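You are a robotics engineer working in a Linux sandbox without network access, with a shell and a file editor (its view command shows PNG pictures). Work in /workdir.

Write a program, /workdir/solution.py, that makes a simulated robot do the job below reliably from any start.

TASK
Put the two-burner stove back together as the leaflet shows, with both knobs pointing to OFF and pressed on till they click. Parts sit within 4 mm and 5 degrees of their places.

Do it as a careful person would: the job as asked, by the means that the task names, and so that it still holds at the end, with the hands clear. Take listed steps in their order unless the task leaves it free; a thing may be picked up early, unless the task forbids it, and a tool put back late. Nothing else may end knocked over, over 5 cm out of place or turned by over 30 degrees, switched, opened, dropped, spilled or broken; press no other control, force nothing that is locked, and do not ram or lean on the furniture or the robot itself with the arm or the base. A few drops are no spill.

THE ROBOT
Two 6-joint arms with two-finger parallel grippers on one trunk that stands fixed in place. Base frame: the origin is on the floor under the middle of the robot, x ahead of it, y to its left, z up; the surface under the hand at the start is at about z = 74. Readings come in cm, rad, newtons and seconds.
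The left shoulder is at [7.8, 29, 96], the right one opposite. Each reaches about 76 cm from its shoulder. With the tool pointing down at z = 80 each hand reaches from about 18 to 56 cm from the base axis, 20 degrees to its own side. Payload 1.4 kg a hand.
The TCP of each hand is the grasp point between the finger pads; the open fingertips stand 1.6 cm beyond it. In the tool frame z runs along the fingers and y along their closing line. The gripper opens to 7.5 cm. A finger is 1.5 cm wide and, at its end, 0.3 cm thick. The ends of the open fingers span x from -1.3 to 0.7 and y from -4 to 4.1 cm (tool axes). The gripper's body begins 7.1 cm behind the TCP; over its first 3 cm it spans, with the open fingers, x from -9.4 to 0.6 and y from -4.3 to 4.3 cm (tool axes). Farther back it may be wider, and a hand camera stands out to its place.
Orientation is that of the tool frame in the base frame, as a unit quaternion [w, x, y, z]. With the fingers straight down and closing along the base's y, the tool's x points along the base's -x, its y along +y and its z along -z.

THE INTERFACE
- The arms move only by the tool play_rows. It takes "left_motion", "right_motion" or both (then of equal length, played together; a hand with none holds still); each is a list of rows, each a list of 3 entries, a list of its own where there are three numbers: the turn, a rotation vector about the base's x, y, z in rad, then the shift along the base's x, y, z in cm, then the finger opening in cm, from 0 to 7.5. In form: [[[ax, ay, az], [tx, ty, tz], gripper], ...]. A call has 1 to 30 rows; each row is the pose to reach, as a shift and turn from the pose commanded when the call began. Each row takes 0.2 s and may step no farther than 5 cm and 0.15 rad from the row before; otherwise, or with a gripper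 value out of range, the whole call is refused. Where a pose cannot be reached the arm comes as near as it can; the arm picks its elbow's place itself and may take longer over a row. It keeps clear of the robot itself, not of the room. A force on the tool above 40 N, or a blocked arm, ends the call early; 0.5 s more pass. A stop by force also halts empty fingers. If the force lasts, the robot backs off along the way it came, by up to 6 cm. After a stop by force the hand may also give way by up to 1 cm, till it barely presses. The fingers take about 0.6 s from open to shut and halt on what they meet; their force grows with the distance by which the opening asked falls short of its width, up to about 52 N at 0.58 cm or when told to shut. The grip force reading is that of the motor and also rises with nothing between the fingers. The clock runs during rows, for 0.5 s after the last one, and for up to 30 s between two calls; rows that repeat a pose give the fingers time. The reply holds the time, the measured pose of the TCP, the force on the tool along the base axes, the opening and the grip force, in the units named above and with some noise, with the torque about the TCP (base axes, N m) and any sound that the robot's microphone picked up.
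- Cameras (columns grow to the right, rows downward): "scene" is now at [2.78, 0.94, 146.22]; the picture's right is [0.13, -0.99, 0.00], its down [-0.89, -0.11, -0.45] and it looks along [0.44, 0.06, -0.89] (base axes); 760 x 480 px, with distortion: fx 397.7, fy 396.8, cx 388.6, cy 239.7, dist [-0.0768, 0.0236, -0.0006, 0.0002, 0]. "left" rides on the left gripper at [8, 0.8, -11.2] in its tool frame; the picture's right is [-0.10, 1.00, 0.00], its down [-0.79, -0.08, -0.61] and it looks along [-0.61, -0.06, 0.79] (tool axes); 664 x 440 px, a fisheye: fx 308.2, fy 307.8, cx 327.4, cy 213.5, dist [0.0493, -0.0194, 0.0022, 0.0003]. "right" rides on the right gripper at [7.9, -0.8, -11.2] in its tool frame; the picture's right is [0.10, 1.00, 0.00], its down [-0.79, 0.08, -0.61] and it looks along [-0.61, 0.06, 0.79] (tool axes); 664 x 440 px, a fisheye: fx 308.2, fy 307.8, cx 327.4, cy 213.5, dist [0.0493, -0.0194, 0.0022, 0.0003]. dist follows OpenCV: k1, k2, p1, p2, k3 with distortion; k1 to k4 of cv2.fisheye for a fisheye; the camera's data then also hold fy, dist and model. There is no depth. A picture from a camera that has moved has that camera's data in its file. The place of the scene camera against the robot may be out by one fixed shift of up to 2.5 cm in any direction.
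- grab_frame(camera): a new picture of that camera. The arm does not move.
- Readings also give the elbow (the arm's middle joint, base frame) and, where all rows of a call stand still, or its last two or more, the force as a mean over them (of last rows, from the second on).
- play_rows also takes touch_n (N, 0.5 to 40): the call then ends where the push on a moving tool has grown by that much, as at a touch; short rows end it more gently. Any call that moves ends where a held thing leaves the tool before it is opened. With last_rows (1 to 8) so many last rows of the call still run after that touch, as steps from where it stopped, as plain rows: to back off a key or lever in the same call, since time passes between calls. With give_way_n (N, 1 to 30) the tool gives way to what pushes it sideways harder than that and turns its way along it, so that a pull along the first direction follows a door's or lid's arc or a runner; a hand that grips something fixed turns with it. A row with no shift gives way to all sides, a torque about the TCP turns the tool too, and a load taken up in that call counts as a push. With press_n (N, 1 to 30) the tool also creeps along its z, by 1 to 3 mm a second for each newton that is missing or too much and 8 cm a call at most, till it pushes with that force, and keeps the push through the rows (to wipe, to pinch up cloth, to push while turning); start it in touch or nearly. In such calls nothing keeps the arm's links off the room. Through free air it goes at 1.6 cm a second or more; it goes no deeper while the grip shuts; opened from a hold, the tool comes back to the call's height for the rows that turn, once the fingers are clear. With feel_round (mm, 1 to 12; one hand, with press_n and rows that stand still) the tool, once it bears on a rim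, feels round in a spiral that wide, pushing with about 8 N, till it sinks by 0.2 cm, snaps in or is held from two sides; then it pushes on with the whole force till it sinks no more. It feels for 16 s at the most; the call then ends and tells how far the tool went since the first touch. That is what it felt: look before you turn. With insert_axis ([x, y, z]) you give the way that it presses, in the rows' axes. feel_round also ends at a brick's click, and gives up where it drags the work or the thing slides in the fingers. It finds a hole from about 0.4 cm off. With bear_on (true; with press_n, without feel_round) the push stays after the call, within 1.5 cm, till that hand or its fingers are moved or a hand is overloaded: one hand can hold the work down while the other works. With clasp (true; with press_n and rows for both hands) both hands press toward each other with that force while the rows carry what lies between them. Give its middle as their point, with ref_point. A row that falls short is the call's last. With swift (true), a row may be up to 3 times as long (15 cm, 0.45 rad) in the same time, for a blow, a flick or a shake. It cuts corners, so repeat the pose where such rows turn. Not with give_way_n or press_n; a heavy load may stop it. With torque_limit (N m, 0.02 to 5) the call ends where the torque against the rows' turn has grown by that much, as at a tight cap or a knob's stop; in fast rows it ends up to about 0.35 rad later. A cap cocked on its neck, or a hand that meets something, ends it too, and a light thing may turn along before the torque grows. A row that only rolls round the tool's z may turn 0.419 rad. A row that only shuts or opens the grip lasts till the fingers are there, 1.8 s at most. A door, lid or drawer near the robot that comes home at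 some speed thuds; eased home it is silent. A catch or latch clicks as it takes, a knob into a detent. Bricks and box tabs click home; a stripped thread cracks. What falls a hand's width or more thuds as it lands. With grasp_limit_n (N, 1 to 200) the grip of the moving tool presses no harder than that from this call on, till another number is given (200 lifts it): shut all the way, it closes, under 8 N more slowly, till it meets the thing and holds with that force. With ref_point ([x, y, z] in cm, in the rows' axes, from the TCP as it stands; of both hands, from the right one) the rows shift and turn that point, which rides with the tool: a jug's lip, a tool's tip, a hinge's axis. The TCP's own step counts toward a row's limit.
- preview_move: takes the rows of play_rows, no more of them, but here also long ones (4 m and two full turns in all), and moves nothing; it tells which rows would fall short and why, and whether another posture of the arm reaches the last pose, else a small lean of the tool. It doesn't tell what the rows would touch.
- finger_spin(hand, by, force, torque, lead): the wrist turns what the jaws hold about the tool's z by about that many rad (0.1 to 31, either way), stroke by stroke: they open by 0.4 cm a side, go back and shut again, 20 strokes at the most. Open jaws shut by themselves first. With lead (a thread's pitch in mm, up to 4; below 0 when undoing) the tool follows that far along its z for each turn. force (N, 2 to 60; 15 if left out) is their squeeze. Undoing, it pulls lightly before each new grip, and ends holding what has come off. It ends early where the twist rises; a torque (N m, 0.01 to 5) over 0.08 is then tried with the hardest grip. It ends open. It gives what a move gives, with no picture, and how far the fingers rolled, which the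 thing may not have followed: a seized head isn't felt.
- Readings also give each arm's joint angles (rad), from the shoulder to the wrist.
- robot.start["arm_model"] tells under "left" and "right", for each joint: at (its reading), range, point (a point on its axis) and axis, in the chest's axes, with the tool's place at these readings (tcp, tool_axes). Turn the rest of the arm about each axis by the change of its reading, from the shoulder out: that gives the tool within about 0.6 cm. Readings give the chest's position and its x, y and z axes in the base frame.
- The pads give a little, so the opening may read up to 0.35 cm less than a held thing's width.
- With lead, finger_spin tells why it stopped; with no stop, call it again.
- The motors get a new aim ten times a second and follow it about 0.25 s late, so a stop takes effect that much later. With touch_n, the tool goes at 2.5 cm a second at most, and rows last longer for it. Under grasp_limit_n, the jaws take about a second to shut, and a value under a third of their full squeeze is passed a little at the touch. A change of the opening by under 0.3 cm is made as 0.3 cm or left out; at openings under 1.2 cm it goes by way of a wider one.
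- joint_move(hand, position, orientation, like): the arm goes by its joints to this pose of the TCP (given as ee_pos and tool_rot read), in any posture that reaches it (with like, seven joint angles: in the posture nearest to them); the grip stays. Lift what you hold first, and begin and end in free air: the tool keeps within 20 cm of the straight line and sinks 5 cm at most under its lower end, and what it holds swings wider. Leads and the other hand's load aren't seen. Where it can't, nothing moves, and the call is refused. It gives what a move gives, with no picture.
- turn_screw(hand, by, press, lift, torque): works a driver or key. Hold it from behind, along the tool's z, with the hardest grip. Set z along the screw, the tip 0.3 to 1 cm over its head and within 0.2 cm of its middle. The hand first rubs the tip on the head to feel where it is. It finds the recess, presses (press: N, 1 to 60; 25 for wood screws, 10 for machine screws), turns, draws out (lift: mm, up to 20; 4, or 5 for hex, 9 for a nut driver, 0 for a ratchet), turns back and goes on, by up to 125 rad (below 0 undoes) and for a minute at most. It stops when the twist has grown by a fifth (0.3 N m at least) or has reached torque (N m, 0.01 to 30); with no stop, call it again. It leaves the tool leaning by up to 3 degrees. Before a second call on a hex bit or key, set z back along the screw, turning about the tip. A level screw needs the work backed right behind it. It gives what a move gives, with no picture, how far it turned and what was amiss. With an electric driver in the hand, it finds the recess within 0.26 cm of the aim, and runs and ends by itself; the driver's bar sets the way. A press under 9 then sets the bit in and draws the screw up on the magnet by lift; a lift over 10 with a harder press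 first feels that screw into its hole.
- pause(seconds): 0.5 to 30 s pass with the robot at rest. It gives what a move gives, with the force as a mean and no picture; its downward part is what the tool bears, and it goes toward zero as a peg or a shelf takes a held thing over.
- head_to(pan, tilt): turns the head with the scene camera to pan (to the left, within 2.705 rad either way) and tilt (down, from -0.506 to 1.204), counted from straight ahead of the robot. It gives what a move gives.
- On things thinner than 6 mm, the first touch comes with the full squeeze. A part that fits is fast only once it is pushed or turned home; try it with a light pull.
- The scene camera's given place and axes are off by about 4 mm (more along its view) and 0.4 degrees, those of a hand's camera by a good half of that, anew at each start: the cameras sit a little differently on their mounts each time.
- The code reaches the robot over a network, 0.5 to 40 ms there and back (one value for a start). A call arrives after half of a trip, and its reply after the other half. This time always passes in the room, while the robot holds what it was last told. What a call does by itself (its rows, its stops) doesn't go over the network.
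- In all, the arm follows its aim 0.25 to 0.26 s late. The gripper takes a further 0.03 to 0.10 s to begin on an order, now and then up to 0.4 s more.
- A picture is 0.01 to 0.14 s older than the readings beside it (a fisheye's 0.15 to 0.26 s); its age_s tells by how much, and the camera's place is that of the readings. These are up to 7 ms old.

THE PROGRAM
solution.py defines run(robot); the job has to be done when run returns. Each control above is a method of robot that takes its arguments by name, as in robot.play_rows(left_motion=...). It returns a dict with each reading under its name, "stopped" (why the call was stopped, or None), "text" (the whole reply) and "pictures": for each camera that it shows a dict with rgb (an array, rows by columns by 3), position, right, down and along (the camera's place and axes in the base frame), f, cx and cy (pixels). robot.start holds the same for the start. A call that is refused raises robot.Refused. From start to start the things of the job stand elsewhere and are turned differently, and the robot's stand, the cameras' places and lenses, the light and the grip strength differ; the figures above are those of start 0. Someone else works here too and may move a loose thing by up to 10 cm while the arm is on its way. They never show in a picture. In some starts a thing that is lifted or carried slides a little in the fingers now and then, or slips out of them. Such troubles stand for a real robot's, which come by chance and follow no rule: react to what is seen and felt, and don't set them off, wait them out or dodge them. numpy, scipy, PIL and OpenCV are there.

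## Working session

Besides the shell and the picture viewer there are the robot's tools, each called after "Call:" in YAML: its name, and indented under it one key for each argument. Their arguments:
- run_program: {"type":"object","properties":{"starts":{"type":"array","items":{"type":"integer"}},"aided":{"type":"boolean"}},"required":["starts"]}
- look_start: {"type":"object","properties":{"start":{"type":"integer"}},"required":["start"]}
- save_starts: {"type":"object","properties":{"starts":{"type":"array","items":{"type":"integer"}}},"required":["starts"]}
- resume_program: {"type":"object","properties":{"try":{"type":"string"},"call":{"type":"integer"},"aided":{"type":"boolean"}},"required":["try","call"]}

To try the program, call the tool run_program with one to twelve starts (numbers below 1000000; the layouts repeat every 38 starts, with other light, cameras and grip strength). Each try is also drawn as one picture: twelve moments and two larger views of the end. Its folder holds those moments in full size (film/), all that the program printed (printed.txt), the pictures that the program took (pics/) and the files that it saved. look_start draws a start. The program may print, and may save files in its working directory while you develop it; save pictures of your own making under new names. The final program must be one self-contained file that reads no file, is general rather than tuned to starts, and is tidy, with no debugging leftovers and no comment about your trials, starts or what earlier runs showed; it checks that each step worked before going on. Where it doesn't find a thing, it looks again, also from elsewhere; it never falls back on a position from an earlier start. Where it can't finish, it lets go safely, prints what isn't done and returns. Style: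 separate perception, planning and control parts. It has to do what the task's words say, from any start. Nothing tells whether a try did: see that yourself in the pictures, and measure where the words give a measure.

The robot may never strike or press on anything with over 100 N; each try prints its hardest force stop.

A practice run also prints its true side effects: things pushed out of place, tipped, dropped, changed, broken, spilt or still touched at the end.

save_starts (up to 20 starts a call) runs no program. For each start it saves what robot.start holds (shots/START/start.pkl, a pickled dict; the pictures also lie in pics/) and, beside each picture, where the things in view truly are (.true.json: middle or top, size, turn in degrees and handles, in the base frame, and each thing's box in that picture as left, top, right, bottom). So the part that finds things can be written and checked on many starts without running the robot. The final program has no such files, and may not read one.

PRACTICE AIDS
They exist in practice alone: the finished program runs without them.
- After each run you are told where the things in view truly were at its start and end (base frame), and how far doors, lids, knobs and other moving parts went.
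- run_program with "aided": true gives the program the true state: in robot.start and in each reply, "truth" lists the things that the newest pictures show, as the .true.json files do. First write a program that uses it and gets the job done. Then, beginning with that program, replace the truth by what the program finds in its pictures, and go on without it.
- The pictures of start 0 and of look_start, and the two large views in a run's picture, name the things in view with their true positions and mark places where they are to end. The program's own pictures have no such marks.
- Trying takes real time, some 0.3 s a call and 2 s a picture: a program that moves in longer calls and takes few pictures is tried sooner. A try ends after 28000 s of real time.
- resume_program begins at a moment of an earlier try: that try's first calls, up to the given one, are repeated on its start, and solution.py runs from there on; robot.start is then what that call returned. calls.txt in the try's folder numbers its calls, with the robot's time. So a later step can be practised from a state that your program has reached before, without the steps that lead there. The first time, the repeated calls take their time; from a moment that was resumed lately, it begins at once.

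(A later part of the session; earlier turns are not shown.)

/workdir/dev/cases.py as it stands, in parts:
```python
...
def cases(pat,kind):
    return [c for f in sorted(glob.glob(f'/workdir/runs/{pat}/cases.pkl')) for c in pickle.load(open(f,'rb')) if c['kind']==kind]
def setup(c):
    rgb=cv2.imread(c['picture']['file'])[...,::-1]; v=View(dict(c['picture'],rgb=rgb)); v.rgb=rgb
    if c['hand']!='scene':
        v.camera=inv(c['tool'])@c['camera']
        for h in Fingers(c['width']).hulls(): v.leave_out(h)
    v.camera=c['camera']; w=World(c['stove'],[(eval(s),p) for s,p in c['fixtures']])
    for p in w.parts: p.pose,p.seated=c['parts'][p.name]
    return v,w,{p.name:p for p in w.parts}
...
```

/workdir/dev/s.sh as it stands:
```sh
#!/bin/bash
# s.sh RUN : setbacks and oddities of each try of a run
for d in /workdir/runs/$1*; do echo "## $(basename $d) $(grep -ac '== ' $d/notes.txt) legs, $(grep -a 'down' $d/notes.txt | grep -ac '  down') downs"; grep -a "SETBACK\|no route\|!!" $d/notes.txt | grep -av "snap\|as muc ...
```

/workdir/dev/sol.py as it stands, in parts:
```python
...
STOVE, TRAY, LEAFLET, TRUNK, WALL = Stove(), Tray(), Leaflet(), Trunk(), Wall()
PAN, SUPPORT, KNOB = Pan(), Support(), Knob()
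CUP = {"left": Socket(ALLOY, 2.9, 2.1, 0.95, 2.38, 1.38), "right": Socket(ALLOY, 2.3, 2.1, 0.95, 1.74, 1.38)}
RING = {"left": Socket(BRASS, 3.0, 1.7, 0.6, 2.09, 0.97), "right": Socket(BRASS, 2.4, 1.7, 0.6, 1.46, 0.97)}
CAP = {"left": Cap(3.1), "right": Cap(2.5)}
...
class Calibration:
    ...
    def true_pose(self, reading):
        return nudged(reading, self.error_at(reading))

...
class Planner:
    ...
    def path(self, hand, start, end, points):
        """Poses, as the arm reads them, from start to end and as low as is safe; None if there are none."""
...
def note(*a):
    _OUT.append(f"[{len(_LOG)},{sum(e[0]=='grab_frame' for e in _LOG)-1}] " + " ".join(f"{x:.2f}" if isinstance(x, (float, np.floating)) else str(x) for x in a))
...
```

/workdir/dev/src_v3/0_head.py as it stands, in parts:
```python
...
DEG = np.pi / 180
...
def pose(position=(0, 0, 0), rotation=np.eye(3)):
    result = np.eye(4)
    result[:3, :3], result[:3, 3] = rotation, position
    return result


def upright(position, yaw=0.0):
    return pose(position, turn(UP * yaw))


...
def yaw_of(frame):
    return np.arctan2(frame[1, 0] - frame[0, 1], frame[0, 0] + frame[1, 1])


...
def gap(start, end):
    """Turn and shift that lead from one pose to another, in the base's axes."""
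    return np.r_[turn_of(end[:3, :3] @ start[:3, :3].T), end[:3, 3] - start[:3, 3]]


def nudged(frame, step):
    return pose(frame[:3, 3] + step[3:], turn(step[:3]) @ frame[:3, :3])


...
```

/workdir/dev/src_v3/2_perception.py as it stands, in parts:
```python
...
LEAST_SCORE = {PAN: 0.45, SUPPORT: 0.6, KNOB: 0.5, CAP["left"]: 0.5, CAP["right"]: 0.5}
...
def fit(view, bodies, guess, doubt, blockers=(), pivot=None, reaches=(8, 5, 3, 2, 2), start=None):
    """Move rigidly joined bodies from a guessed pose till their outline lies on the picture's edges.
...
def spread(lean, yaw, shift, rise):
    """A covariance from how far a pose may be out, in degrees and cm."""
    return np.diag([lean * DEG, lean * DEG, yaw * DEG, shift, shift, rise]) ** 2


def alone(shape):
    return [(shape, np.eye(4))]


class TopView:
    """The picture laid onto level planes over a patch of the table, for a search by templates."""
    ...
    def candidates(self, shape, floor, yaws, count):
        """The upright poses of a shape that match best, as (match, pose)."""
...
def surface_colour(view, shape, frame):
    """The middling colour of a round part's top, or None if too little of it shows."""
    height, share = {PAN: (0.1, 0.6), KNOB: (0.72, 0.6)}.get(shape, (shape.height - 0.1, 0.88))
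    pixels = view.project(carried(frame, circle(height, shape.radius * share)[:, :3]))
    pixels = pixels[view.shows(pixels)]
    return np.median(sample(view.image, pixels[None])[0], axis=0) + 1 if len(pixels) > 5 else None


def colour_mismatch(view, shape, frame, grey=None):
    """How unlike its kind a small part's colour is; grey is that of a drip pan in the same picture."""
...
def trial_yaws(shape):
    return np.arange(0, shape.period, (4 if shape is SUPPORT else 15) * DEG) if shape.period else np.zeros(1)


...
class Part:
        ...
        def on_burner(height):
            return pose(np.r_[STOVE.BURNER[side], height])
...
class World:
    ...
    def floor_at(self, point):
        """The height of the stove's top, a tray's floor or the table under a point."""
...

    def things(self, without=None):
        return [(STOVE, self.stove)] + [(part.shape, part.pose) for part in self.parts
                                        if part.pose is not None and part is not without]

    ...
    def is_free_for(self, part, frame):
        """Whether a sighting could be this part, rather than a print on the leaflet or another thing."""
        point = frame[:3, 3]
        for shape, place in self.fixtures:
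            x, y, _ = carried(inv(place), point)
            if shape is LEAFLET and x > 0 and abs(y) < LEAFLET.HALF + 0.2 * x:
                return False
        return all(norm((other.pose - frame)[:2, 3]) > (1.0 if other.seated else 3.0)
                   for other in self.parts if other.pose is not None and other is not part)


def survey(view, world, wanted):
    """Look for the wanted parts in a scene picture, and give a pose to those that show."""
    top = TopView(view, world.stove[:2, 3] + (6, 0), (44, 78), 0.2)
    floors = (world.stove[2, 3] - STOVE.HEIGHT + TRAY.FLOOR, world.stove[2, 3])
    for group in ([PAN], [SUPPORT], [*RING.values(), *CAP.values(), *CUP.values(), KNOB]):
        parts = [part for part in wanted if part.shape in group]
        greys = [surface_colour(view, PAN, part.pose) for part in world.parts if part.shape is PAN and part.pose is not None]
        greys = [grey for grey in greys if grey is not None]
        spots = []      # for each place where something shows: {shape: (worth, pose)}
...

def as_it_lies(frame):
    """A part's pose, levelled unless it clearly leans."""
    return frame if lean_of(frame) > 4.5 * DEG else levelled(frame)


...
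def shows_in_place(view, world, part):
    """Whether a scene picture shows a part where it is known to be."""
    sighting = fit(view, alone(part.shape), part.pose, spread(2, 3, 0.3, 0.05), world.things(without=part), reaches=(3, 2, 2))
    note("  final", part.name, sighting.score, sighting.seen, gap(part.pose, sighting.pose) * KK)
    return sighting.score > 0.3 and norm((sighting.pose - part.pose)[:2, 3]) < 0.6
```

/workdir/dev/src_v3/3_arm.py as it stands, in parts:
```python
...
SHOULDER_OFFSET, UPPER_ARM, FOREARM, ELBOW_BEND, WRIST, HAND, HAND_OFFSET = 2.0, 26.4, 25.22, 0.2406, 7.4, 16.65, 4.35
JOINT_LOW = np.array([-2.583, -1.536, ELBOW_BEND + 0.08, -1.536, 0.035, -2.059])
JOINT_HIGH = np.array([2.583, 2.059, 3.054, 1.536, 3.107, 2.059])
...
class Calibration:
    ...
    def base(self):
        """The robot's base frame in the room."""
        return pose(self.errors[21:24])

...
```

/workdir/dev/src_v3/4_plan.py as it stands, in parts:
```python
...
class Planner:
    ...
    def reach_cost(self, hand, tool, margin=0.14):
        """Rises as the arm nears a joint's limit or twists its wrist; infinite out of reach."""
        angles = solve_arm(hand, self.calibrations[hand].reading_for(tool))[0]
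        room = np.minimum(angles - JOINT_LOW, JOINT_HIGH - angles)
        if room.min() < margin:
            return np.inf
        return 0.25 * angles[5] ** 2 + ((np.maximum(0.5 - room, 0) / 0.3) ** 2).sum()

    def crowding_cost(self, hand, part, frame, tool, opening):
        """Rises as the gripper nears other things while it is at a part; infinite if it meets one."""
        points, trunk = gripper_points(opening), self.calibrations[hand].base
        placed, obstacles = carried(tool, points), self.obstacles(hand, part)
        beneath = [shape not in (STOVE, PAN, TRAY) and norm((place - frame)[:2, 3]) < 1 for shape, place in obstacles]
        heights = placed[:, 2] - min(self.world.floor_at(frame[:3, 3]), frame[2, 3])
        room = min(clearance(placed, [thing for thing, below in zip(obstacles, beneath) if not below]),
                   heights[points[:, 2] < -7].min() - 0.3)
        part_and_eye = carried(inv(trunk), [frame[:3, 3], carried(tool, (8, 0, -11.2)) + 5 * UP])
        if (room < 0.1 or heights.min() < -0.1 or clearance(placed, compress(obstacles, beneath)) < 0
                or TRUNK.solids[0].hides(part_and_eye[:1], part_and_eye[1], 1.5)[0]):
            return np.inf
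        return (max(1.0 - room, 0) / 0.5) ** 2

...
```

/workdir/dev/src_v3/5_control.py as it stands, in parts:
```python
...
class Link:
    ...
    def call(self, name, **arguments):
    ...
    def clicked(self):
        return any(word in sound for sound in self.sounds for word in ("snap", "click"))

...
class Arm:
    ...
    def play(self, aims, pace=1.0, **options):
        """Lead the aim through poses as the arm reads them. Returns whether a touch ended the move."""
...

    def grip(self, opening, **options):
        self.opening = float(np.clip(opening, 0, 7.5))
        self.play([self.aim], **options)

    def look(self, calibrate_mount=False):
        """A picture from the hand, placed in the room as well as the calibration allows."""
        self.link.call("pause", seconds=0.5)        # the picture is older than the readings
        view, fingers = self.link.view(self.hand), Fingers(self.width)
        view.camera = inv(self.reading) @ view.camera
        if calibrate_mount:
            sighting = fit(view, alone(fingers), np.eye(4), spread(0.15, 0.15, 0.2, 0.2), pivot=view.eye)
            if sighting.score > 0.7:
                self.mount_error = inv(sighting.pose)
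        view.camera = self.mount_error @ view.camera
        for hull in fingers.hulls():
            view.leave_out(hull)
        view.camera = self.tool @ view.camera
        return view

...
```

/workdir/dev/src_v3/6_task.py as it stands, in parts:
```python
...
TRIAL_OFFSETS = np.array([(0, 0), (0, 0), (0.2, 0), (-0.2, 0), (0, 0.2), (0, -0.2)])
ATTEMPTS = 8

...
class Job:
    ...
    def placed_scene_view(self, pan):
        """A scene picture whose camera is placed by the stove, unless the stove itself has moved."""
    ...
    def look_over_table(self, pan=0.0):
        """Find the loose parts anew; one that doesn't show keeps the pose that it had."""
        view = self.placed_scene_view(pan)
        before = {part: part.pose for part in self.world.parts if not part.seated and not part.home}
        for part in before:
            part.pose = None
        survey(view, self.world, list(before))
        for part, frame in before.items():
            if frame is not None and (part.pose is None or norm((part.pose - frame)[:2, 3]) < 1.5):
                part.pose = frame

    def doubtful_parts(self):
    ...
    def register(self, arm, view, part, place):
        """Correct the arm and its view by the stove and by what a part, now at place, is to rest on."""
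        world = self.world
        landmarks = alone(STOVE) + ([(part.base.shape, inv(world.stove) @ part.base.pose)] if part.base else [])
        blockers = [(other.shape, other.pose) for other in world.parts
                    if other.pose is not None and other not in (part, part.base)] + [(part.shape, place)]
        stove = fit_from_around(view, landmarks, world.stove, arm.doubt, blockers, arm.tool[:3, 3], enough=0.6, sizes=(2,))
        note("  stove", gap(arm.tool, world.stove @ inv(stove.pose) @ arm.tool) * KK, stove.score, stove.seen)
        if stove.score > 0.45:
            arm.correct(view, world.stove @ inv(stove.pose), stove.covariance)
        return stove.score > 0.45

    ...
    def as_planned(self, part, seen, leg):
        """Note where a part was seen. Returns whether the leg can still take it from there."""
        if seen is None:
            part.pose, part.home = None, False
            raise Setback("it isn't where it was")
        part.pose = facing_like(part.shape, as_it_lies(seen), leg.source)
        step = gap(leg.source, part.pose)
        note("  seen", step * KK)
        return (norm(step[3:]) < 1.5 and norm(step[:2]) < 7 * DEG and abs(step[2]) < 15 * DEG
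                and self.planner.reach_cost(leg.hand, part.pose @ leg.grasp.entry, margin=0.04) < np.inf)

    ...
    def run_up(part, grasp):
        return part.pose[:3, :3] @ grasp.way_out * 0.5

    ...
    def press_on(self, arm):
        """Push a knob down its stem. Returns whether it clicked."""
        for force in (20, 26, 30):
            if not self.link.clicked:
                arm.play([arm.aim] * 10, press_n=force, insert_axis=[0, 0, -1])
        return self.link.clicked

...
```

```bash
cd /workdir/dev; python - <<'E'
import re
def sub(f,a,b):
    s=open('src/'+f).read(); assert s.count(a)==1,(f,a,s.count(a)); open('src/'+f,'w').write(s.replace(a,b))
sub('3_arm.py',"JOINT_LOW = np.array([-2.583, -1.536, ELBOW_BEND + 0.08, -1.536, 0.035, -2.059])",
"LEAST_BEND = 0.32           # a straighter elbow adds hardly any reach and upsets the force reading\nJOINT_LOW = np.array([-2.583, -1.536, ELBOW_BEND + LEAST_BEND, -1.536, 0.035, -2.059])")
sub('5_control.py','''        self.link.call("pause", seconds=0.5)        # the picture is older than the readings
        view,''','''        self.come_to_rest()                         # the picture is older than the readings
        view,''')
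sub('5_control.py','''    def look(self, calibrate_mount=False):''','''    def come_to_rest(self):
        for _ in range(5):
            before = self.reading
            self.link.call("pause", seconds=0.5)
            if norm(gap(before, self.reading)[3:]) < 0.15:
                return

    def look(self, calibrate_mount=False):''')
sub('6_task.py','ATTEMPTS = 8','ATTEMPTS = 12')
sub('6_task.py','''        """Correct the arm and its view by the stove and by what a part, now at place, is to rest on."""
        world = self.world
        landmarks = alone(STOVE) + ([(part.base.shape, inv(world.stove) @ part.base.pose)] if part.base else [])
        blockers = [(other.shape, other.pose) for other in world.parts
                    if other.pose is not None and other not in (part, part.base)] + [(part.shape, place)]
''','''        """Correct the arm and its view by the stove, its pans and what a part, now at place, is to rest on."""
        world = self.world
        marks = [other for other in world.parts if other is part.base or other.shape is PAN and other.seated]
        landmarks = alone(STOVE) + [(other.shape, inv(world.stove) @ other.pose) for other in marks]
        blockers = [(other.shape, other.pose) for other in world.parts
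                    if other.pose is not None and other not in (part, *marks)] + [(part.shape, place)]
''')
sub('6_task.py','''        """Find the loose parts anew; one that doesn't show keeps the pose that it had."""
        view = self.placed_scene_view(pan)
        before = {part: part.pose for part in self.world.parts if not part.seated and not part.home}
        for part in before:
            part.pose = None
        survey(view, self.world, list(before))
        for part, frame in before.items():
            if frame is not None and (part.pose is None or norm((part.pose - frame)[:2, 3]) < 1.5):
                part.pose = frame
''','''        view = self.placed_scene_view(pan)
        survey(view, self.world, [part for part in self.world.parts if not part.seated and not part.home])
''')
sub('6_task.py','''        return (norm(step[3:]) < 1.5 and norm(step[:2]) < 7 * DEG and abs(step[2]) < 15 * DEG
                and self.planner.reach_cost(leg.hand, part.pose @ leg.grasp.entry, margin=0.04) < np.inf)''',
'''        stances = part.pose @ leg.grasp.entry, pose(self.run_up(part, leg.grasp)) @ part.pose @ leg.grasp.clear
        return (norm(step[3:]) < 1.5 and norm(step[:2]) < 7 * DEG and abs(step[2]) < 15 * DEG
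                and all(self.planner.reach_cost(leg.hand, tool, margin=0.02) < np.inf for tool in stances))''')
sub('6_task.py','''                arm.play([arm.aim] * 10, press_n=force, insert_axis=[0, 0, -1])
        return self.link.clicked''','''                arm.press(force)
        arm.press(4)
        return self.link.clicked''')
sub('6_task.py','''"""Push a knob down its stem. Returns whether it clicked."""''','''"""Push a knob down its stem and ease off again. Returns whether it clicked."""''')
sub('5_control.py','''    def grip(self, opening, **options):''','''    def press(self, force):
        self.play([self.aim] * 10, press_n=force, insert_axis=[0, 0, -1])

    def grip(self, opening, **options):''')
s=open('src/2_perception.py').read()
a=s.index('def survey('); b=s.index('def as_it_lies(')
s=s[:a]+'''def spots_in(view, top, world, parts, last):
    """The places where any of the parts may show in a scene picture, each as {shape: (worth, pose)}."""
    floors = (world.stove[2, 3] - STOVE.HEIGHT + TRAY.FLOOR, world.stove[2, 3])
    greys = [surface_colour(view, PAN, frame) for shape, frame in world.things() if shape is PAN]
    greys, spots = [grey for grey in greys if grey is not None], []
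    for shape in dict.fromkeys(part.shape for part in parts):
        known = [last[part] for part in parts if part.shape is shape and part in last]
        guesses = [guess for floor in floors for _, guess in top.candidates(shape, floor, trial_yaws(shape), 12)
                   if abs(world.floor_at(guess[:3, 3]) - floor) < 1 and not world.on_burner(guess)]
        for guess in known + [guess for guess in guesses if world.is_free_for(parts[0], guess)]:
            sighting = fit(view, alone(shape), guess, spread(2, 8, 0.4, 0.2), reaches=(3, 2, 2))
            worth = (sighting.score - LEAST_SCORE.get(shape, 0.3)
                     + 0.08 * any(apart(frame, sighting.pose) < 1.5 for frame in known)
                     - 0.5 * colour_mismatch(view, shape, sighting.pose, np.mean(greys, axis=0) if greys else None))
            if worth > 0:
                spot = next((spot for spot in spots for _, frame in spot.values()
                             if apart(frame, sighting.pose) < max(shape.radius, 3)), None)
                if spot is None:
                    spots.append(spot := {})
                if worth > spot.get(shape, (0,))[0]:
                    spot[shape] = worth, sighting.pose
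    return spots


def survey(view, world, wanted):
    """Look for the wanted parts in a scene picture. One that doesn't show elsewhere keeps its last pose."""
    top = TopView(view, world.stove[:2, 3] + (6, 0), (44, 78), 0.2)
    last = {part: part.pose for part in wanted if part.pose is not None}
    for part in wanted:
        part.pose = None
    for group in ([PAN], [SUPPORT], [*RING.values(), *CAP.values(), *CUP.values(), KNOB]):
        parts = [part for part in wanted if part.shape in group]
        spots = spots_in(view, top, world, parts, last)
        worths = np.zeros((len(parts), len(spots)))
        for (i, part), (j, spot) in product(enumerate(parts), enumerate(spots)):
            if part.shape in spot:
                worth, frame = spot[part.shape]
                worths[i, j] = 1 + worth - 1e-4 * apart(last.get(part, world.stove @ part.seat), frame)
        for i, j in zip(*linear_sum_assignment(worths, maximize=True)):
            if worths[i, j] > 0:
                frame = spots[j][parts[i].shape][1]
                note("survey", parts[i].name, frame[:2, 3], worths[i, j] - 1, np.sort(worths[i])[::-1][:4] - 1)
                parts[i].pose = upright(np.r_[frame[:2, 3], world.floor_at(frame[:3, 3])], yaw_of(frame))
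    for part, frame in last.items():
        if part.pose is None or apart(part.pose, frame) < 1.5:
            part.pose = frame


'''+s[b:]
s=s.replace('''    def things(self, without=None):''','''    def on_burner(self, frame):
        return any(apart(self.stove @ pose(np.r_[burner, 0]), frame) < 2.5 for burner in STOVE.BURNER.values())

    def things(self, without=None):''')
s=s.replace("norm((other.pose - frame)[:2, 3]) >","apart(other.pose, frame) >").replace("norm((sighting.pose - part.pose)[:2, 3]) < 0.6","apart(sighting.pose, part.pose) < 0.6")
open('src/2_perception.py','w').write(s)
sub('0_head.py','''def nudged(frame, step):''','''def apart(one, other):
    """The level distance between two poses."""
    return norm((one - other)[:2, 3])


def nudged(frame, step):''')
sub('4_plan.py',"norm((place - frame)[:2, 3]) < 1","apart(place, frame) < 1")
E
./build.sh; cat truthworld.py | head -40; time python truthworld.py 15 16 1 4 8 14 22 25 6 2>&1 | cut -c1-330
```

```text
import json,glob
from data import *
def truth_of(s):
    T={}
    def add(t): T.setdefault((t['name'],t['centre'][1]>sy if t['name'] in('pan support','drip pan','stove knob') else 0),t)
    D=[]
    for f in glob.glob(f'/workdir/shots/{s}/pics/*.true.json'):
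        d=json.load(open(f)); D+=d if isinstance(d,list) else d.get('things',d)
    for run in glob.glob(f'/workdir/runs/0*_start{s}/log.pkl'):
        try: D+=[t for e in [e for e in pickle.load(open(run,'rb')) if e[0]=='grab_frame'][:1] for t in e[2].get('truth') or []]
        except Exception: pass
    sy=next(t for t in D if t['name']=='two-burner stove')['centre'][1]
    for t in D: add(t)
    return T
def world_of(T):
    w=World(tpose(T['two-burner stove',0]))
    for n,sg in (('blue stove tray',-1),('green stove tray',1)):
        t=T.get((n,0)); w.fixtures.append((TRAY,upright(np.r_[t['centre'][:2],74],(t['yaw']+90)*DEG) if t else upright(np.r_[w.stove[:2,3]+(3,43*sg),74])))
    t=T.get(('stove leaflet',0)); w.fixtures.append((LEAFLET,upright(np.r_[t['centre'][:2],76.6],(t['yaw']+90)*DEG)@pose((-10,0,0)) if t else w.stove@pose((21,0,-3.6))))
    for p in w.parts:
        n=next(k for k,v in NAMES.items() if v is p.shape); t=T.get((n,p.side=='left' if p.shape in (PAN,SUPPORT,KNOB) else 0))
        if t: p.pose=upright(np.r_[t['centre'][:2],max(w.floor_at(np.array(t['centre'])),t['centre'][2]-p.shape.height/2-.1)],(t.get('yaw',0)+90)*DEG)
    return w
def plan_all(w,level=3,cal=None):
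    P=Planner(w,cal or {h:Calibration(h) for h in SIDE}); out=[]
    for p in w.parts:
        for _ in range(3 if p.pose is not None else 0):
            l=P.next_leg(p)
            if l is None: out.append(f'{p.name} NO ROUTE {p.pose[:3,3]} {yaw_of(p.pose)/DEG:.0f}'); break
            tilt=np.arccos(-l.grasp.tool[2,2])/DEG
            if l.cost>level: out.append(f"{p.name[0]}-{p.name.split()[-1]} {l.hand[0]} {'F' if l.final else 'R'} c{l.cost:.1f} t{tilt:.0f}"+(f" wall {l.grasp.shove}" if isinstance(p.shape,Socket) and l.grasp.width<2 else '')+f" d{norm((p.pose[:3,3]-arm_base(l.hand))[:2]):.1f}")
            p.pose=l.target
            if l.final: break
        p.pose=w.stove@p.seat; p.seated=True
    return out
if __name__=='__main__':
    import sys
    for s in sys.argv[1:]: print(s,' | '.join(plan_all(world_of(truth_of(int(s))),4)))
15 l-cup r R c9.8 t54 wall 0 d73.1
16 l-cup r R c9.4 t54 wall 0 d70.5 | s-ring r R c14.6 t45 wall 1.5 d70.1
1 l-cup r R c4.0 t48 d66.7 | l-cap r F c4.5 t27 d25.4
4 l-cup r R c5.8 t52 d68.9
8 l-cup r R c4.8 t48 d66.0
14 s-ring r R c5.0 t48 d66.5
22 l-cup r R c5.4 t52 d68.9
25 l-cup r R c5.2 t48 d67.6 | s-cap l F c5.8 t36 d32.4
6 
real	2m59.247s
user	2m59.016s
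sys	0m0.208s
```

```bash
cd /workdir/dev; cat > /tmp/p3.py <<'E'
import sys; sys.path.insert(0,'/workdir/dev')
from cases import *
import sol
for run in sys.argv[1:]:
  lastp={}
  for c in cases(run,'survey'):
    v,w,P=setup(c)
    for n in c['names']:
        if n in lastp: P[n].pose=lastp[n]
    if c['pic']>5: P['large burner cup'].pose=None
    survey(v,w,[P[n] for n in c['names']])
    bad=[]
    for n in c['names']:
        p=P[n]; lastp[n]=p.pose
        if p.pose is None: bad.append(n+' none'); continue
        tp,t=true_pose(c,p.shape,p.pose[:3,3])
        if not norm((tp-p.pose[:3,3])[:2])<1.5: bad.append(f'{n} {p.pose[:2,3]} vs {tp[:2]}')
    print(run,c['pic'],len(c['names']),bad)
E
python /tmp/p3.py 016_start4 016_start15 & python /tmp/p3.py 016_start11 016_start16 016_start14 016_start3; wait
```

```text
016_start11 0 12 []
016_start11 27 10 ['large burner cup none']
016_start16 0 12 []
016_start14 0 12 []
016_start3 0 12 []
016_start4 0 12 []
016_start4 26 10 ['large burner cup none']
016_start4 27 10 ['large burner cup none']
016_start4 28 10 []
016_start4 80 5 []
016_start4 86 5 []
016_start4 94 5 []
016_start4 128 1 []
016_start15 0 12 []
016_start15 37 9 []
```

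Call:
run_program:
  starts: [6,16,4,8,25,22,1,53]
  aided: true

```text
start 6: the program ran to its end; ended at 866 s after 484 calls; force stops 0; side effects: none; picture: runs/019_start6/film.png
truly, at the start (base frame, cm): two-burner stove middle [48.0, -8.3, 77.7], turned -89.0 degrees; drip pan middle [38.8, 40.6, 75.0], turned -92.0 degrees; large burner cup middle [64.5, -39.9, 75.4], turned 88.0 degrees; large flame ring middle [52.5, 24.2, 75.2], turned -92.0 degrees; large burner cap middle [39.1, -39.9, 75.0], turned 134.0 degrees; pan support middle [57.6, 39.8, 77.0], turned -92.0 degrees; drip pan middle [36.3, -57.6, 75.0], turned -91.0 degrees; small burner cup middle [60.3, 21.4, 75.4], turned 85.0 degrees; small flame ring middle [55.9, -41.9, 75.2], turned -81.0 degrees; small burner cap middle [43.9, 26.5, 75.0], turned -156.0 degrees; pan support middle [53.4, -57.3, 77.0], turned -1.0 degrees; stove knob middle [34.4, 21.9, 75.5], turned 104.0 degrees; stove knob middle [30.0, -42.6, 75.5], turned -52.0 degrees; blue stove tray middle [46.3, -52.3, 74.6], turned -91.0 degrees; green stove tray middle [48.5, 34.8, 74.6], turned -92.0 degrees
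truly, at the end (base frame, cm): two-burner stove middle [48.0, -8.3, 77.7], turned -89.0 degrees; drip pan middle [50.2, 3.7, 80.8], turned -135.0 degrees; large burner cup middle [50.0, 3.6, 81.5], turned 134.0 degrees; large flame ring middle [50.0, 3.7, 82.7], turned -150.0 degrees; large burner cap middle [49.9, 3.6, 83.6], turned -105.0 degrees; pan support middle [50.1, 3.7, 82.8], turned -89.0 degrees; drip pan middle [50.6, -20.3, 80.8], turned -42.0 degrees; small burner cup middle [50.4, -20.4, 81.5], turned 103.0 degrees; small flame ring middle [50.3, -20.3, 82.7], turned -50.0 degrees; small burner cap middle [50.4, -20.3, 83.6], turned 132.0 degrees; pan support middle [50.5, -20.2, 82.8], turned 1.0 degrees; stove knob middle [36.7, -3.5, 81.5], turned -90.0 degrees; stove knob middle [36.9, -13.5, 81.5], turned -89.0 degrees; blue stove tray middle [46.2, -52.4, 74.6], turned -92.0 degrees; green stove tray middle [48.5, 34.8, 74.6], turned -92.0 degrees; roti cloth middle [50.6, 63.1, 75.3], its own corners [[43.0, 63.6, 74.1], [50.6, 67.8, 74.1], [63.2, 68.2, 74.1], [51.9, 58.0, 74.1]], 30% lying open

start 16: the program ran to its end; ended at 685 s after 225 calls; force stops 0; side effects: none; picture: runs/019_start16/film.png
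truly, at the start (base frame, cm): two-burner stove middle [49.5, -3.0, 77.7], turned -90.0 degrees; drip pan middle [46.5, 48.3, 75.0], turned -93.0 degrees; large burner cup middle [76.5, -30.7, 75.0], turned 168.0 degrees; large flame ring middle [58.3, 27.7, 75.3], turned -59.0 degrees; large burner cap middle [53.8, -34.7, 75.0], turned -158.0 degrees; pan support middle [63.5, 45.5, 77.0], turned -95.0 degrees; drip pan middle [43.3, -52.1, 75.0], turned -91.0 degrees; small burner cup middle [68.0, 31.1, 75.4], turned 30.0 degrees; small flame ring middle [75.6, -38.6, 74.8], turned -104.0 degrees; small burner cap middle [48.5, 31.0, 75.0], turned -95.0 degrees; pan support middle [62.1, -52.2, 77.0], turned -91.0 degrees; stove knob middle [39.4, 28.6, 75.5], turned -7.0 degrees; stove knob middle [37.4, -39.5, 75.5], turned -86.0 degrees; green stove tray middle [54.1, 40.9, 74.6], turned -95.0 degrees; blue stove tray middle [53.2, -46.7, 74.6], turned -91.0 degrees; roti cloth middle [55.6, 68.1, 75.3], its own corners [[48.0, 68.6, 74.1], [55.6, 72.8, 74.1], [68.2, 73.2, 74.1], [56.9, 63.0, 74.1]], 30% lying open
truly, at the end (base frame, cm): two-burner stove middle [49.5, -3.0, 77.7], turned -90.0 degrees; drip pan middle [51.8, 9.1, 80.8], turned -154.0 degrees; large burner cup middle [38.9, 33.5, 75.4], turned -59.0 degrees; large flame ring middle [58.3, 27.7, 75.3], turned -59.0 degrees; large burner cap middle [53.9, -34.7, 75.0], turned -158.0 degrees; pan support middle [63.5, 45.5, 77.0], turned -95.0 degrees; drip pan middle [51.6, -15.0, 80.8], turned -47.0 degrees; small burner cup middle [68.0, 31.1, 75.4], turned 30.0 degrees; small flame ring middle [75.6, -38.6, 74.8], turned -104.0 degrees; small burner cap middle [48.5, 31.0, 75.0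], turned -95.0 degrees; pan support middle [62.1, -52.2, 77.0], turned -91.0 degrees; stove knob middle [39.4, 28.4, 75.5], turned -4.0 degrees; stove knob middle [37.5, -39.5, 75.5], turned -86.0 degrees
Stopped: the large burner cup isn't in sight. Not in place: large burner cup, small burner cup, large flame ring, small flame ring, large burner cap, small burner cap, left pan support, right pan support, left knob, right knob

start 4: the program ran to its end; ended at 813 s after 456 calls; force stops 0; side effects: none; picture: runs/019_start4/film.png
truly, at the start (base frame, cm): two-burner stove middle [44.5, -3.0, 77.7], turned -90.0 degrees; drip pan middle [36.9, 46.1, 75.0], turned -88.0 degrees; large flame ring middle [50.2, 29.9, 75.2], turned -24.0 degrees; large burner cap middle [43.2, -35.1, 75.0], turned -90.0 degrees; pan support middle [55.7, 46.4, 77.0], turned -88.0 degrees; drip pan middle [35.3, -53.5, 75.0], turned 57.0 degrees; small burner cup middle [62.5, 33.4, 75.4], turned -15.0 degrees; small flame ring middle [52.2, -31.5, 75.3], turned -33.0 degrees; small burner cap middle [39.8, 34.7, 75.0], turned -92.0 degrees; pan support middle [57.0, -50.8, 77.0], turned -90.0 degrees; stove knob middle [32.6, 32.5, 75.5], turned 32.0 degrees; stove knob middle [36.3, -36.2, 75.5], turned 71.0 degrees; green stove tray middle [46.9, 40.9, 74.6], turned -88.0 degrees; blue stove tray middle [48.0, -45.5, 74.6], turned -90.0 degrees
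truly, at the end (base frame, cm): two-burner stove middle [44.5, -3.0, 77.7], turned -90.0 degrees; drip pan middle [46.7, 8.9, 80.8], turned -132.0 degrees; large burner cup middle [46.7, 9.1, 81.5], turned 146.0 degrees; large flame ring middle [46.6, 9.1, 82.7], turned -84.0 degrees; large burner cap middle [46.6, 9.1, 83.6], turned -57.0 degrees; pan support middle [46.8, 9.0, 82.8], turned -90.0 degrees; drip pan middle [46.8, -15.1, 80.8], turned 101.0 degrees; small burner cup middle [46.8, -15.0, 81.5], turned -75.0 degrees; small flame ring middle [46.9, -15.0, 82.7], turned 72.0 degrees; small burner cap middle [47.0, -15.0, 83.6], turned -151.0 degrees; pan support middle [46.9, -15.0, 82.8], turned -90.0 degrees; stove knob middle [33.3, 2.0, 81.5], turned -90.0 degrees; stove knob middle [33.3, -8.0, 81.5], turned -90.0 degrees; blue stove tray middle [48.0, -45.5, 74.6], turned -90.0 degrees; green stove tray middle [47.0, 40.8, 74.6], turned -88.0 degrees

start 8: the program ran to its end; ended at 871 s after 484 calls; force stops 0; side effects: none; picture: runs/019_start8/film.png
truly, at the start (base frame, cm): two-burner stove middle [49.7, 11.7, 77.7], turned -90.0 degrees; drip pan middle [42.0, 60.4, 75.0], turned -86.0 degrees; large burner cup middle [70.7, -17.1, 75.4], turned 161.0 degrees; large flame ring middle [58.8, 45.7, 75.2], turned 77.0 degrees; large burner cap middle [48.2, -20.1, 75.0], turned -89.0 degrees; pan support middle [60.7, 61.5, 77.0], turned -86.0 degrees; drip pan middle [40.6, -35.6, 75.1], turned 140.0 degrees; small burner cup middle [68.9, 42.5, 75.4], turned -62.0 degrees; small flame ring middle [58.9, -16.9, 75.2], turned -59.0 degrees; small burner cap middle [48.8, 47.5, 75.0], turned 26.0 degrees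; pan support middle [62.4, -35.4, 77.0], turned -89.0 degrees; stove knob middle [38.2, 47.7, 75.5], turned 37.0 degrees; stove knob middle [35.7, -19.7, 75.5], turned -91.0 degrees; blue stove tray middle [53.2, -30.4, 74.6], turned -89.0 degrees; green stove tray middle [52.1, 55.6, 74.6], turned -86.0 degrees
truly, at the end (base frame, cm): two-burner stove middle [49.7, 11.7, 77.7], turned -90.0 degrees; drip pan middle [52.0, 23.8, 80.8], turned -115.0 degrees; large burner cup middle [52.0, 23.6, 81.5], turned -109.0 degrees; large flame ring middle [51.9, 23.7, 82.7], turned 47.0 degrees; large burner cap middle [52.0, 23.6, 83.6], turned -44.0 degrees; pan support middle [52.0, 23.6, 82.8], turned -90.0 degrees; drip pan middle [52.0, -0.4, 80.8], turned -162.0 degrees; small burner cup middle [51.9, -0.3, 81.5], turned -123.0 degrees; small flame ring middle [51.9, -0.2, 82.7], turned -105.0 degrees; small burner cap middle [51.8, -0.2, 83.6], turned -35.0 degrees; pan support middle [51.9, -0.3, 82.8], turned -90.0 degrees; stove knob middle [38.5, 16.8, 81.5], turned -90.0 degrees; stove knob middle [38.4, 6.8, 81.5], turned -90.0 degrees

start 25: the program ran to its end; ended at 941 s after 528 calls; force stops 0; side effects: none; picture: runs/019_start25/film.png
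truly, at the start (base frame, cm): two-burner stove middle [40.5, -7.5, 77.7], turned -90.0 degrees; drip pan middle [31.8, 40.7, 75.0], turned 113.0 degrees; large burner cup middle [73.4, -35.3, 75.0], turned 39.0 degrees; large flame ring middle [47.9, 26.3, 75.2], turned 94.0 degrees; large burner cap middle [35.3, -44.1, 75.0], turned 148.0 degrees; pan support middle [52.1, 39.9, 77.0], turned -3.0 degrees; drip pan middle [34.6, -58.5, 75.0], turned 176.0 degrees; small burner cup middle [58.6, 21.1, 75.4], turned -34.0 degrees; small flame ring middle [54.0, -42.4, 75.2], turned 89.0 degrees; small burner cap middle [37.6, 22.7, 75.0], turned -117.0 degrees; pan support middle [52.0, -55.8, 77.0], turned -90.0 degrees; stove knob middle [29.2, 23.0, 75.5], turned -68.0 degrees; stove knob middle [26.4, -43.9, 75.5], turned -41.0 degrees; green stove tray middle [43.9, 33.9, 74.6], turned -90.0 degrees; roti cloth middle [45.6, 63.1, 75.3], its own corners [[38.0, 63.6, 74.1], [45.6, 67.8, 74.1], [58.2, 68.2, 74.1], [46.9, 58.1, 74.1]], 30% lying open; blue stove tray middle [43.0, -50.5, 74.6], turned -90.0 degrees
truly, at the end (base frame, cm): two-burner stove middle [40.5, -7.5, 77.7], turned -90.0 degrees; drip pan middle [42.9, 4.6, 80.8], turned 68.0 degrees; large burner cup middle [42.8, 4.7, 81.5], turned 99.0 degrees; large flame ring middle [42.9, 4.7, 82.7], turned 48.0 degrees; large burner cap middle [42.9, 4.7, 83.6], turned -137.0 degrees; pan support middle [42.9, 4.6, 82.8], turned 0.0 degrees; drip pan middle [42.9, -19.4, 80.8], turned -124.0 degrees; small burner cup middle [42.7, -19.5, 81.5], turned -49.0 degrees; small flame ring middle [42.7, -19.5, 82.7], turned 90.0 degrees; small burner cap middle [42.8, -19.5, 83.6], turned -147.0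 degrees; pan support middle [42.9, -19.5, 82.8], turned -90.0 degrees; stove knob middle [29.3, -2.4, 81.5], turned -90.0 degrees; stove knob middle [29.3, -12.4, 81.5], turned -91.0 degrees; blue stove tray middle [43.0, -50.5, 74.6], turned -90.0 degrees; roti cloth middle [45.6, 63.1, 75.3], its own corners [[38.0, 63.6, 74.1], [45.6, 67.8, 74.1], [58.2, 68.2, 74.1], [46.9, 58.1, 74.1]], 30% lying open; green stove tray middle [43.9, 33.9, 74.6], turned -90.0 degrees

start 22: the program ran to its end; ended at 920 s after 508 calls; force stops 0; side effects: none; picture: runs/019_start22/film.png
truly, at the start (base frame, cm): two-burner stove middle [46.8, 2.1, 77.7], turned -90.0 degrees; drip pan middle [37.0, 51.0, 75.0], turned -138.0 degrees; large burner cup middle [74.8, -27.2, 75.0], turned 141.0 degrees; large flame ring middle [52.9, 36.7, 75.2], turned 86.0 degrees; large burner cap middle [41.2, -30.1, 75.0], turned -88.0 degrees; pan support middle [57.0, 49.8, 77.0], turned -90.0 degrees; drip pan middle [36.8, -46.2, 75.0], turned -88.0 degrees; small burner cup middle [64.4, 30.3, 75.4], turned 169.0 degrees; small flame ring middle [52.6, -31.2, 75.2], turned 144.0 degrees; small burner cap middle [43.2, 34.1, 75.0], turned -90.0 degrees; pan support middle [55.6, -45.2, 77.0], turned -88.0 degrees; stove knob middle [31.9, 34.2, 75.5], turned -24.0 degrees; stove knob middle [32.8, -35.0, 75.5], turned 39.0 degrees; green stove tray middle [48.0, 44.5, 74.6], turned -90.0 degrees; roti cloth middle [50.6, 73.1, 75.3], its own corners [[43.0, 73.6, 74.1], [50.6, 77.8, 74.1], [63.2, 78.2, 74.1], [51.9, 68.0, 74.1]], 30% lying open
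truly, at the end (base frame, cm): two-burner stove middle [46.8, 2.1, 77.7], turned -90.0 degrees; drip pan middle [49.1, 14.3, 80.8], turned 177.0 degrees; large burner cup middle [49.0, 14.2, 81.5], turned -170.0 degrees; large flame ring middle [48.9, 14.2, 82.7], turned 41.0 degrees; large burner cap middle [48.9, 14.1, 83.6], turned -57.0 degrees; pan support middle [49.1, 14.2, 82.8], turned -90.0 degrees; drip pan middle [49.2, -9.8, 80.8], turned -27.0 degrees; small burner cup middle [49.1, -9.8, 81.5], turned 123.0 degrees; small flame ring middle [49.0, -9.8, 82.7], turned 160.0 degrees; small burner cap middle [49.1, -9.8, 83.6], turned -134.0 degrees; pan support middle [49.0, -9.8, 82.8], turned 0.0 degrees; stove knob middle [35.6, 7.1, 81.5], turned -90.0 degrees; stove knob middle [35.6, -2.9, 81.5], turned -90.0 degrees; blue stove tray middle [46.4, -40.3, 74.6], turned -88.0 degrees; green stove tray middle [48.0, 44.5, 74.6], turned -90.0 degrees

start 1: the program ran to its end; ended at 2401 s after 704 calls; force stops 0; side effects: none; picture: runs/019_start1/film.png
truly, at the start (base frame, cm): two-burner stove middle [42.7, -2.7, 77.7], turned -89.0 degrees; drip pan middle [35.9, 47.2, 75.0], turned -112.0 degrees; large burner cup middle [72.7, -32.0, 75.0], turned -88.0 degrees; large flame ring middle [51.9, 29.6, 75.2], turned -88.0 degrees; large burner cap middle [31.1, -34.2, 75.0], turned 14.0 degrees; pan support middle [56.0, 45.5, 77.0], turned -88.0 degrees; drip pan middle [37.5, -52.2, 75.0], turned -89.0 degrees; small burner cup middle [59.8, 26.6, 75.4], turned 80.0 degrees; small flame ring middle [52.6, -38.1, 75.2], turned 51.0 degrees; small burner cap middle [41.2, 27.9, 75.0], turned 0.0 degrees;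 pan support middle [56.3, -51.9, 77.0], turned -89.0 degrees; stove knob middle [33.0, 33.3, 75.5], turned 9.0 degrees; stove knob middle [31.3, -41.5, 75.5], turned 168.0 degrees; blue stove tray middle [47.3, -46.6, 74.6], turned -89.0 degrees; green stove tray middle [47.1, 39.9, 74.6], turned -88.0 degrees
truly, at the end (base frame, cm): two-burner stove middle [42.7, -2.7, 77.7], turned -89.0 degrees; drip pan middle [44.8, 9.3, 80.8], turned -172.0 degrees; large burner cup middle [44.6, 9.4, 81.5], turned -22.0 degrees; large flame ring middle [44.6, 9.5, 82.7], turned -146.0 degrees; large burner cap middle [44.6, 9.4, 83.6], turned -167.0 degrees; pan support middle [44.8, 9.3, 82.8], turned -89.0 degrees; drip pan middle [45.2, -14.8, 80.8], turned -43.0 degrees; small burner cup middle [45.4, -14.7, 81.7], turned 47.0 degrees; small flame ring middle [42.1, -6.2, 81.7], turned -72.0 degrees; small burner cap middle [45.3, -14.8, 83.4], turned 29.0 degrees; pan support middle [75.9, -10.2, 79.8], turned -31.0 degrees; stove knob middle [35.7, 36.1, 75.5], turned 22.0 degrees; stove knob middle [56.7, -22.7, 81.9], turned -131.0 degrees; green stove tray middle [48.0, 45.6, 74.6], turned -76.0 degrees
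Stopped: the right pan support isn't in sight. Not in place: right pan support, left knob, right knob

start 53: the program ran to its end; ended at 872 s after 477 calls; force stops 0; side effects: none; picture: runs/019_start53/film.png
truly, at the start (base frame, cm): two-burner stove middle [50.2, -8.4, 77.7], turned -87.0 degrees; drip pan middle [43.2, 40.0, 75.0], turned -90.0 degrees; large burner cup middle [77.8, -43.9, 75.0], turned 128.0 degrees; large flame ring middle [57.4, 24.1, 75.2], turned -90.0 degrees; large burner cap middle [49.4, -40.1, 75.0], turned 165.0 degrees; pan support middle [62.0, 39.8, 77.0], turned -90.0 degrees; drip pan middle [42.6, -59.1, 75.0], turned 113.0 degrees; small burner cup middle [66.6, 24.1, 75.4], turned -90.0 degrees; small flame ring middle [57.4, -40.1, 75.2], turned -90.0 degrees; small burner cap middle [47.3, 20.9, 75.1], turned 132.0 degrees; pan support middle [62.0, -55.8, 77.0], turned -90.0 degrees; stove knob middle [39.0, 24.1, 75.5], turned -55.0 degrees; stove knob middle [39.0, -40.1, 75.5], turned -160.0 degrees; green stove tray middle [53.0, 34.5, 74.6], turned -90.0 degrees; blue stove tray middle [53.0, -50.5, 74.6], turned -90.0 degrees; roti cloth middle [55.6, 63.1, 75.3], its own corners [[48.0, 63.6, 74.1], [55.6, 67.8, 74.1], [68.2, 68.2, 74.1], [56.9, 58.0, 74.1]], 30% lying open
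truly, at the end (base frame, cm): two-burner stove middle [50.2, -8.4, 77.7], turned -87.0 degrees; drip pan middle [51.8, 3.6, 80.8], turned -162.0 degrees; large burner cup middle [51.7, 3.8, 81.5], turned 120.0 degrees; large flame ring middle [51.7, 3.8, 82.7], turned -118.0 degrees; large burner cap middle [51.6, 3.8, 83.6], turned -177.0 degrees; pan support middle [51.8, 3.8, 82.8], turned -87.0 degrees; drip pan middle [53.1, -20.3, 80.8], turned 175.0 degrees; small burner cup middle [53.1, -20.3, 81.5], turned -159.0 degrees; small flame ring middle [53.0, -20.3, 82.7], turned -57.0 degrees; small burner cap middle [52.9, -20.3, 83.6], turned 63.0 degrees; pan support middle [53.1, -20.3, 82.8], turned -87.0 degrees; stove knob middle [38.7, -4.1, 81.5], turned -86.0 degrees; stove knob middle [39.3, -14.1, 81.5], turned -87.0 degrees
```

```bash
cd /workdir/dev; ./s.sh 019 130 6; grep -a "" /workdir/runs/019_start16/notes.txt | sed -n '/== large burner cup/,$p' | grep -av "survey" | cut -c1-135 | head -75
```

```text
## 019_start1 20 legs, 16 downs
[290,71] SETBACK the fingers have missed it 0.00
[339,82] SETBACK it isn't where it was 6.62
[384,95] SETBACK the stove isn't where it was 4.84
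[486,118] SETBACK it doesn't go down 4.84
[573,135] SETBACK it isn't where it was 2.55
[639,155] SETBACK it isn't where it was 2.51
## 019_start16 5 legs, 2 downs
[112,26]    !! play_rows stopped in row 19 (right hand): the held thing left the tool ['heard: thud']
[112,26] SETBACK stopped in row 19 (right hand): the held thing left the tool; the commanded pose 0.00
[159,40] SETBACK it isn't where it was 7.50
## 019_start22 18 legs, 12 downs
[138,30]    !! play_rows stopped in row 1 (left hand): the held thing left the tool []
[138,30] SETBACK stopped in row 1 (left hand): the held thing left the tool; the commanded pose i 0.00
[297,68] SETBACK it isn't where it was 6.59
[373,85]    !! play_rows stopped in row 3 (right hand): the held thing left the tool []
[373,85] SETBACK stopped in row 3 (right hand): the held thing left the tool; the commanded pose  0.00
## 019_start25 17 legs, 12 downs
[341,78]    !! play_rows stopped in row 7 (right hand): the held thing left the tool []
[341,78] SETBACK stopped in row 7 (right hand): the held thing left the tool; the commanded pose  0.00
## 019_start4 14 legs, 12 downs
## 019_start53 15 legs, 12 downs
## 019_start6 16 legs, 12 downs
## 019_start8 17 legs, 12 downs
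[96,23] == large burner cup right rest cost 10.48 tilt 45.00 w 1.18 0 yaws -15.04 104.94
[100,24]   candidate large burner cup [ 77.22 -33.18  74.22] 0.75 0.90 0.34
[100,24]   seen [ 0.    0.    0.    0.35 -0.63 -0.7 ]
[103,25]   follow Socket [-0.12  0.42 -0.01 -0.1   0.    0.13] 0.71 0.83
[103,25]   seen [ 0.    0.    0.    0.24 -0.63 -0.56]
[107,25]   grip [ 0.44 -0.13  0.25  0.05  0.12  0.22] False width 1.11 1.18
[110,26]       T large burner cup [76.5, -30.9, 76.8] 4
[110,26]   follow Socket [ 2.42  2.7  -0.92 -0.15 -0.02 -0.33] 0.74 0.65
[110,26]   in hand [ 2.45  2.68 -0.9   0.13 -0.09 -0.05]
[112,26]    !! play_rows stopped in row 19 (right hand): the held thing left the tool ['heard: thud']
[112,26] SETBACK stopped in row 19 (right hand): the held thing left the tool; the commanded pose 0.00
[119,27]       T large burner cup [38.9, 33.5, 75.4] 0
[119,27] scene 0.00 0.70 [-0.39  0.43 -0.06 -0.05 -0.    0.03]
[122,28]   candidate large burner cup [53.07 24.17 79.65] 0.41 1.00 6.41
[122,28]   candidate large burner cup [52.04 23.86 80.46] 0.38 1.00 7.54
[122,28]   candidate large burner cup [51.37 24.15 80.29] 0.39 1.00 4.37
[122,28]   candidate large burner cup [50.75 24.   80.8 ] 0.38 1.00 4.80
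[122,28]   candidate large burner cup [58.65 25.68 75.36] 0.70 0.69 2.41
[122,28]   candidate large burner cup [58.17 25.58 75.73] 0.71 0.99 2.60
[122,28]   candidate large burner cup [57.04 25.24 75.43] 0.45 0.73 8.24
[122,28]   candidate large burner cup [55.8  25.18 76.52] 0.40 1.00 2.82
[125,29] scene 0.00 0.70 [-0.39  0.43 -0.06 -0.05 -0.    0.03]
[127,30] scene 0.50 0.70 [-0.46  0.27 -0.1   0.29  0.08  0.43]
[129,31] scene -0.50 0.70 [-0.29  0.56 -0.09 -0.42  0.14 -0.29]
[132,32]   candidate large burner cup [ 54.1  -36.89  75.4 ] 0.60 0.60 0.51
[132,32]   candidate large burner cup [ 54.03 -36.94  75.57] 0.59 0.60 1.64
[132,32]   candidate large burner cup [ 54.16 -36.85  75.26] 0.59 0.61 2.04
[132,32]   candidate large burner cup [ 75.01 -40.6   74.58] 0.42 0.70 6.18
[132,32]   candidate large burner cup [ 54.11 -36.88  75.37] 0.60 0.60 0.83
[132,32]   candidate large burner cup [ 74.64 -40.59  74.85] 0.41 0.71 5.41
[132,32]   candidate large burner cup [ 72.8  -39.99  76.3 ] 0.37 1.00 7.75
[132,32]   candidate large burner cup [ 72.59 -40.24  76.35] 0.34 1.00 1.66
[135,33]   candidate large burner cup [ 54.   -36.97  74.65] 0.64 0.49 2.40
[135,33]   candidate large burner cup [ 53.23 -37.11  75.23] 0.42 0.76 1.19
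[135,33]   candidate large burner cup [ 51.39 -37.25  76.5 ] 0.35 0.77 2.65
[135,33]   candidate large burner cup [ 52.29 -37.12  75.9 ] 0.38 0.78 4.51
[135,33]   candidate large burner cup [ 53.28 -37.1   75.19] 0.42 0.76 1.39
[135,33]   candidate large burner cup [ 51.48 -37.45  76.55] 0.41 0.75 1.35
[135,33]   candidate large burner cup [ 45.36 -38.06  80.86] 0.31 0.84 2.03
[135,33]   candidate large burner cup [ 61.75 -57.59  76.44] 0.31 0.76 3.95
[138,34]   candidate large burner cup [68.36  4.27 80.34] 0.39 1.00 4.31
[138,34]   candidate large burner cup [67.27  3.58 80.99] 0.37 1.00 5.21
[138,34]   candidate large burner cup [ 67.47 -17.87  81.12] 0.33 1.00 4.47
[138,34]   candidate large burner cup [ 68.07 -17.88  80.8 ] 0.34 1.00 5.41
[138,34]   candidate large burner cup [67.27  3.58 80.99] 0.37 1.00 5.21
[138,34]   candidate large burner cup [ 67.47 -17.87  81.12] 0.33 1.00 4.47
[138,34]   candidate large burner cup [ 63.78 -17.96  83.15] 0.34 1.00 3.16
[138,34]   candidate large burner cup [ 65.4  -17.8   82.22] 0.32 1.00 5.65
[143,35]   candidate large burner cup [40.03 31.85 74.45] 0.90 0.70 0.92
[143,35]   candidate large burner cup [39.99 31.85 74.49] 0.90 0.70 0.81
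[143,35]   candidate large burner cup [39.42 31.96 75.38] 0.86 1.00 0.93
[143,35]   candidate large burner cup [39.31 32.08 74.64] 0.44 0.70 1.97
[143,35]   candidate large burner cup [40.   31.85 74.47] 0.90 0.70 0.83
[143,35]   candidate large burner cup [39.11 32.02 75.87] 0.80 1.00 0.80
[143,35]   candidate large burner cup [42.46 56.91 81.04] 0.37 1.00 1.89
[143,35]   candidate large burner cup [41.39 55.53 81.97] 0.35 1.00 3.23
[146,36]   candidate large burner cup [58.97 26.06 74.68] 0.88 0.11 0.60
[146,36]   candidate large burner cup [58.91 26.12 74.87] 0.53 0.70 1.11
[146,36]   candidate large burner cup [67.88 29.64 76.04] 0.29 1.00 3.46
[146,36]   candidate large burner cup [68.66 28.57 75.38] 0.29 0.65 3.36
[146,36]   candidate large burner cup [58.99 26.04 74.64] 0.87 0.11 0.65
[146,36]   candidate large burner cup [58.57 26.31 75.43] 0.52 0.70 7.24
[146,36]   candidate large burner cup [67.56 29.7  76.32] 0.30 1.00 2.93
[146,36]   candidate large burner cup [62.39 31.72 81.01] 0.27 1.00 0.85
[150,37]   candidate large burner cup [ 75.23 -41.03  74.56] 0.50 0.65 8.38
[150,37]   candidate large burner cup [ 54.   -37.61  75.49] 0.42 1.00 3.88
[150,37]   candidate large burner cup [ 53.99 -37.63  75.51] 0.42 1.00 4.18
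[150,37]   candidate large burner cup [ 54.01 -37.59  75.46] 0.43 1.00 4.32
[150,37]   candidate large burner cup [ 54.   -37.61  75.49] 0.42 1.00 3.87
[150,37]   candidate large burner cup [ 74.55 -41.33  75.09] 0.47 0.71 5.53
[150,37]   candidate large burner cup [ 53.92 -37.73  75.64] 0.42 1.00 4.57
[150,37]   candidate large burner cup [ 72.69 -41.66  76.31] 0.37 1.00 1.12
[153,38]   candidate large burner cup [ 53.76 -37.33  74.88] 0.71 0.47 2.07
[153,38]   candidate large burner cup [ 52.36 -37.92  75.89] 0.51 0.73 1.90
[153,38]   candidate large burner cup [ 53.   -37.65  75.43] 0.51 0.74 1.70
```

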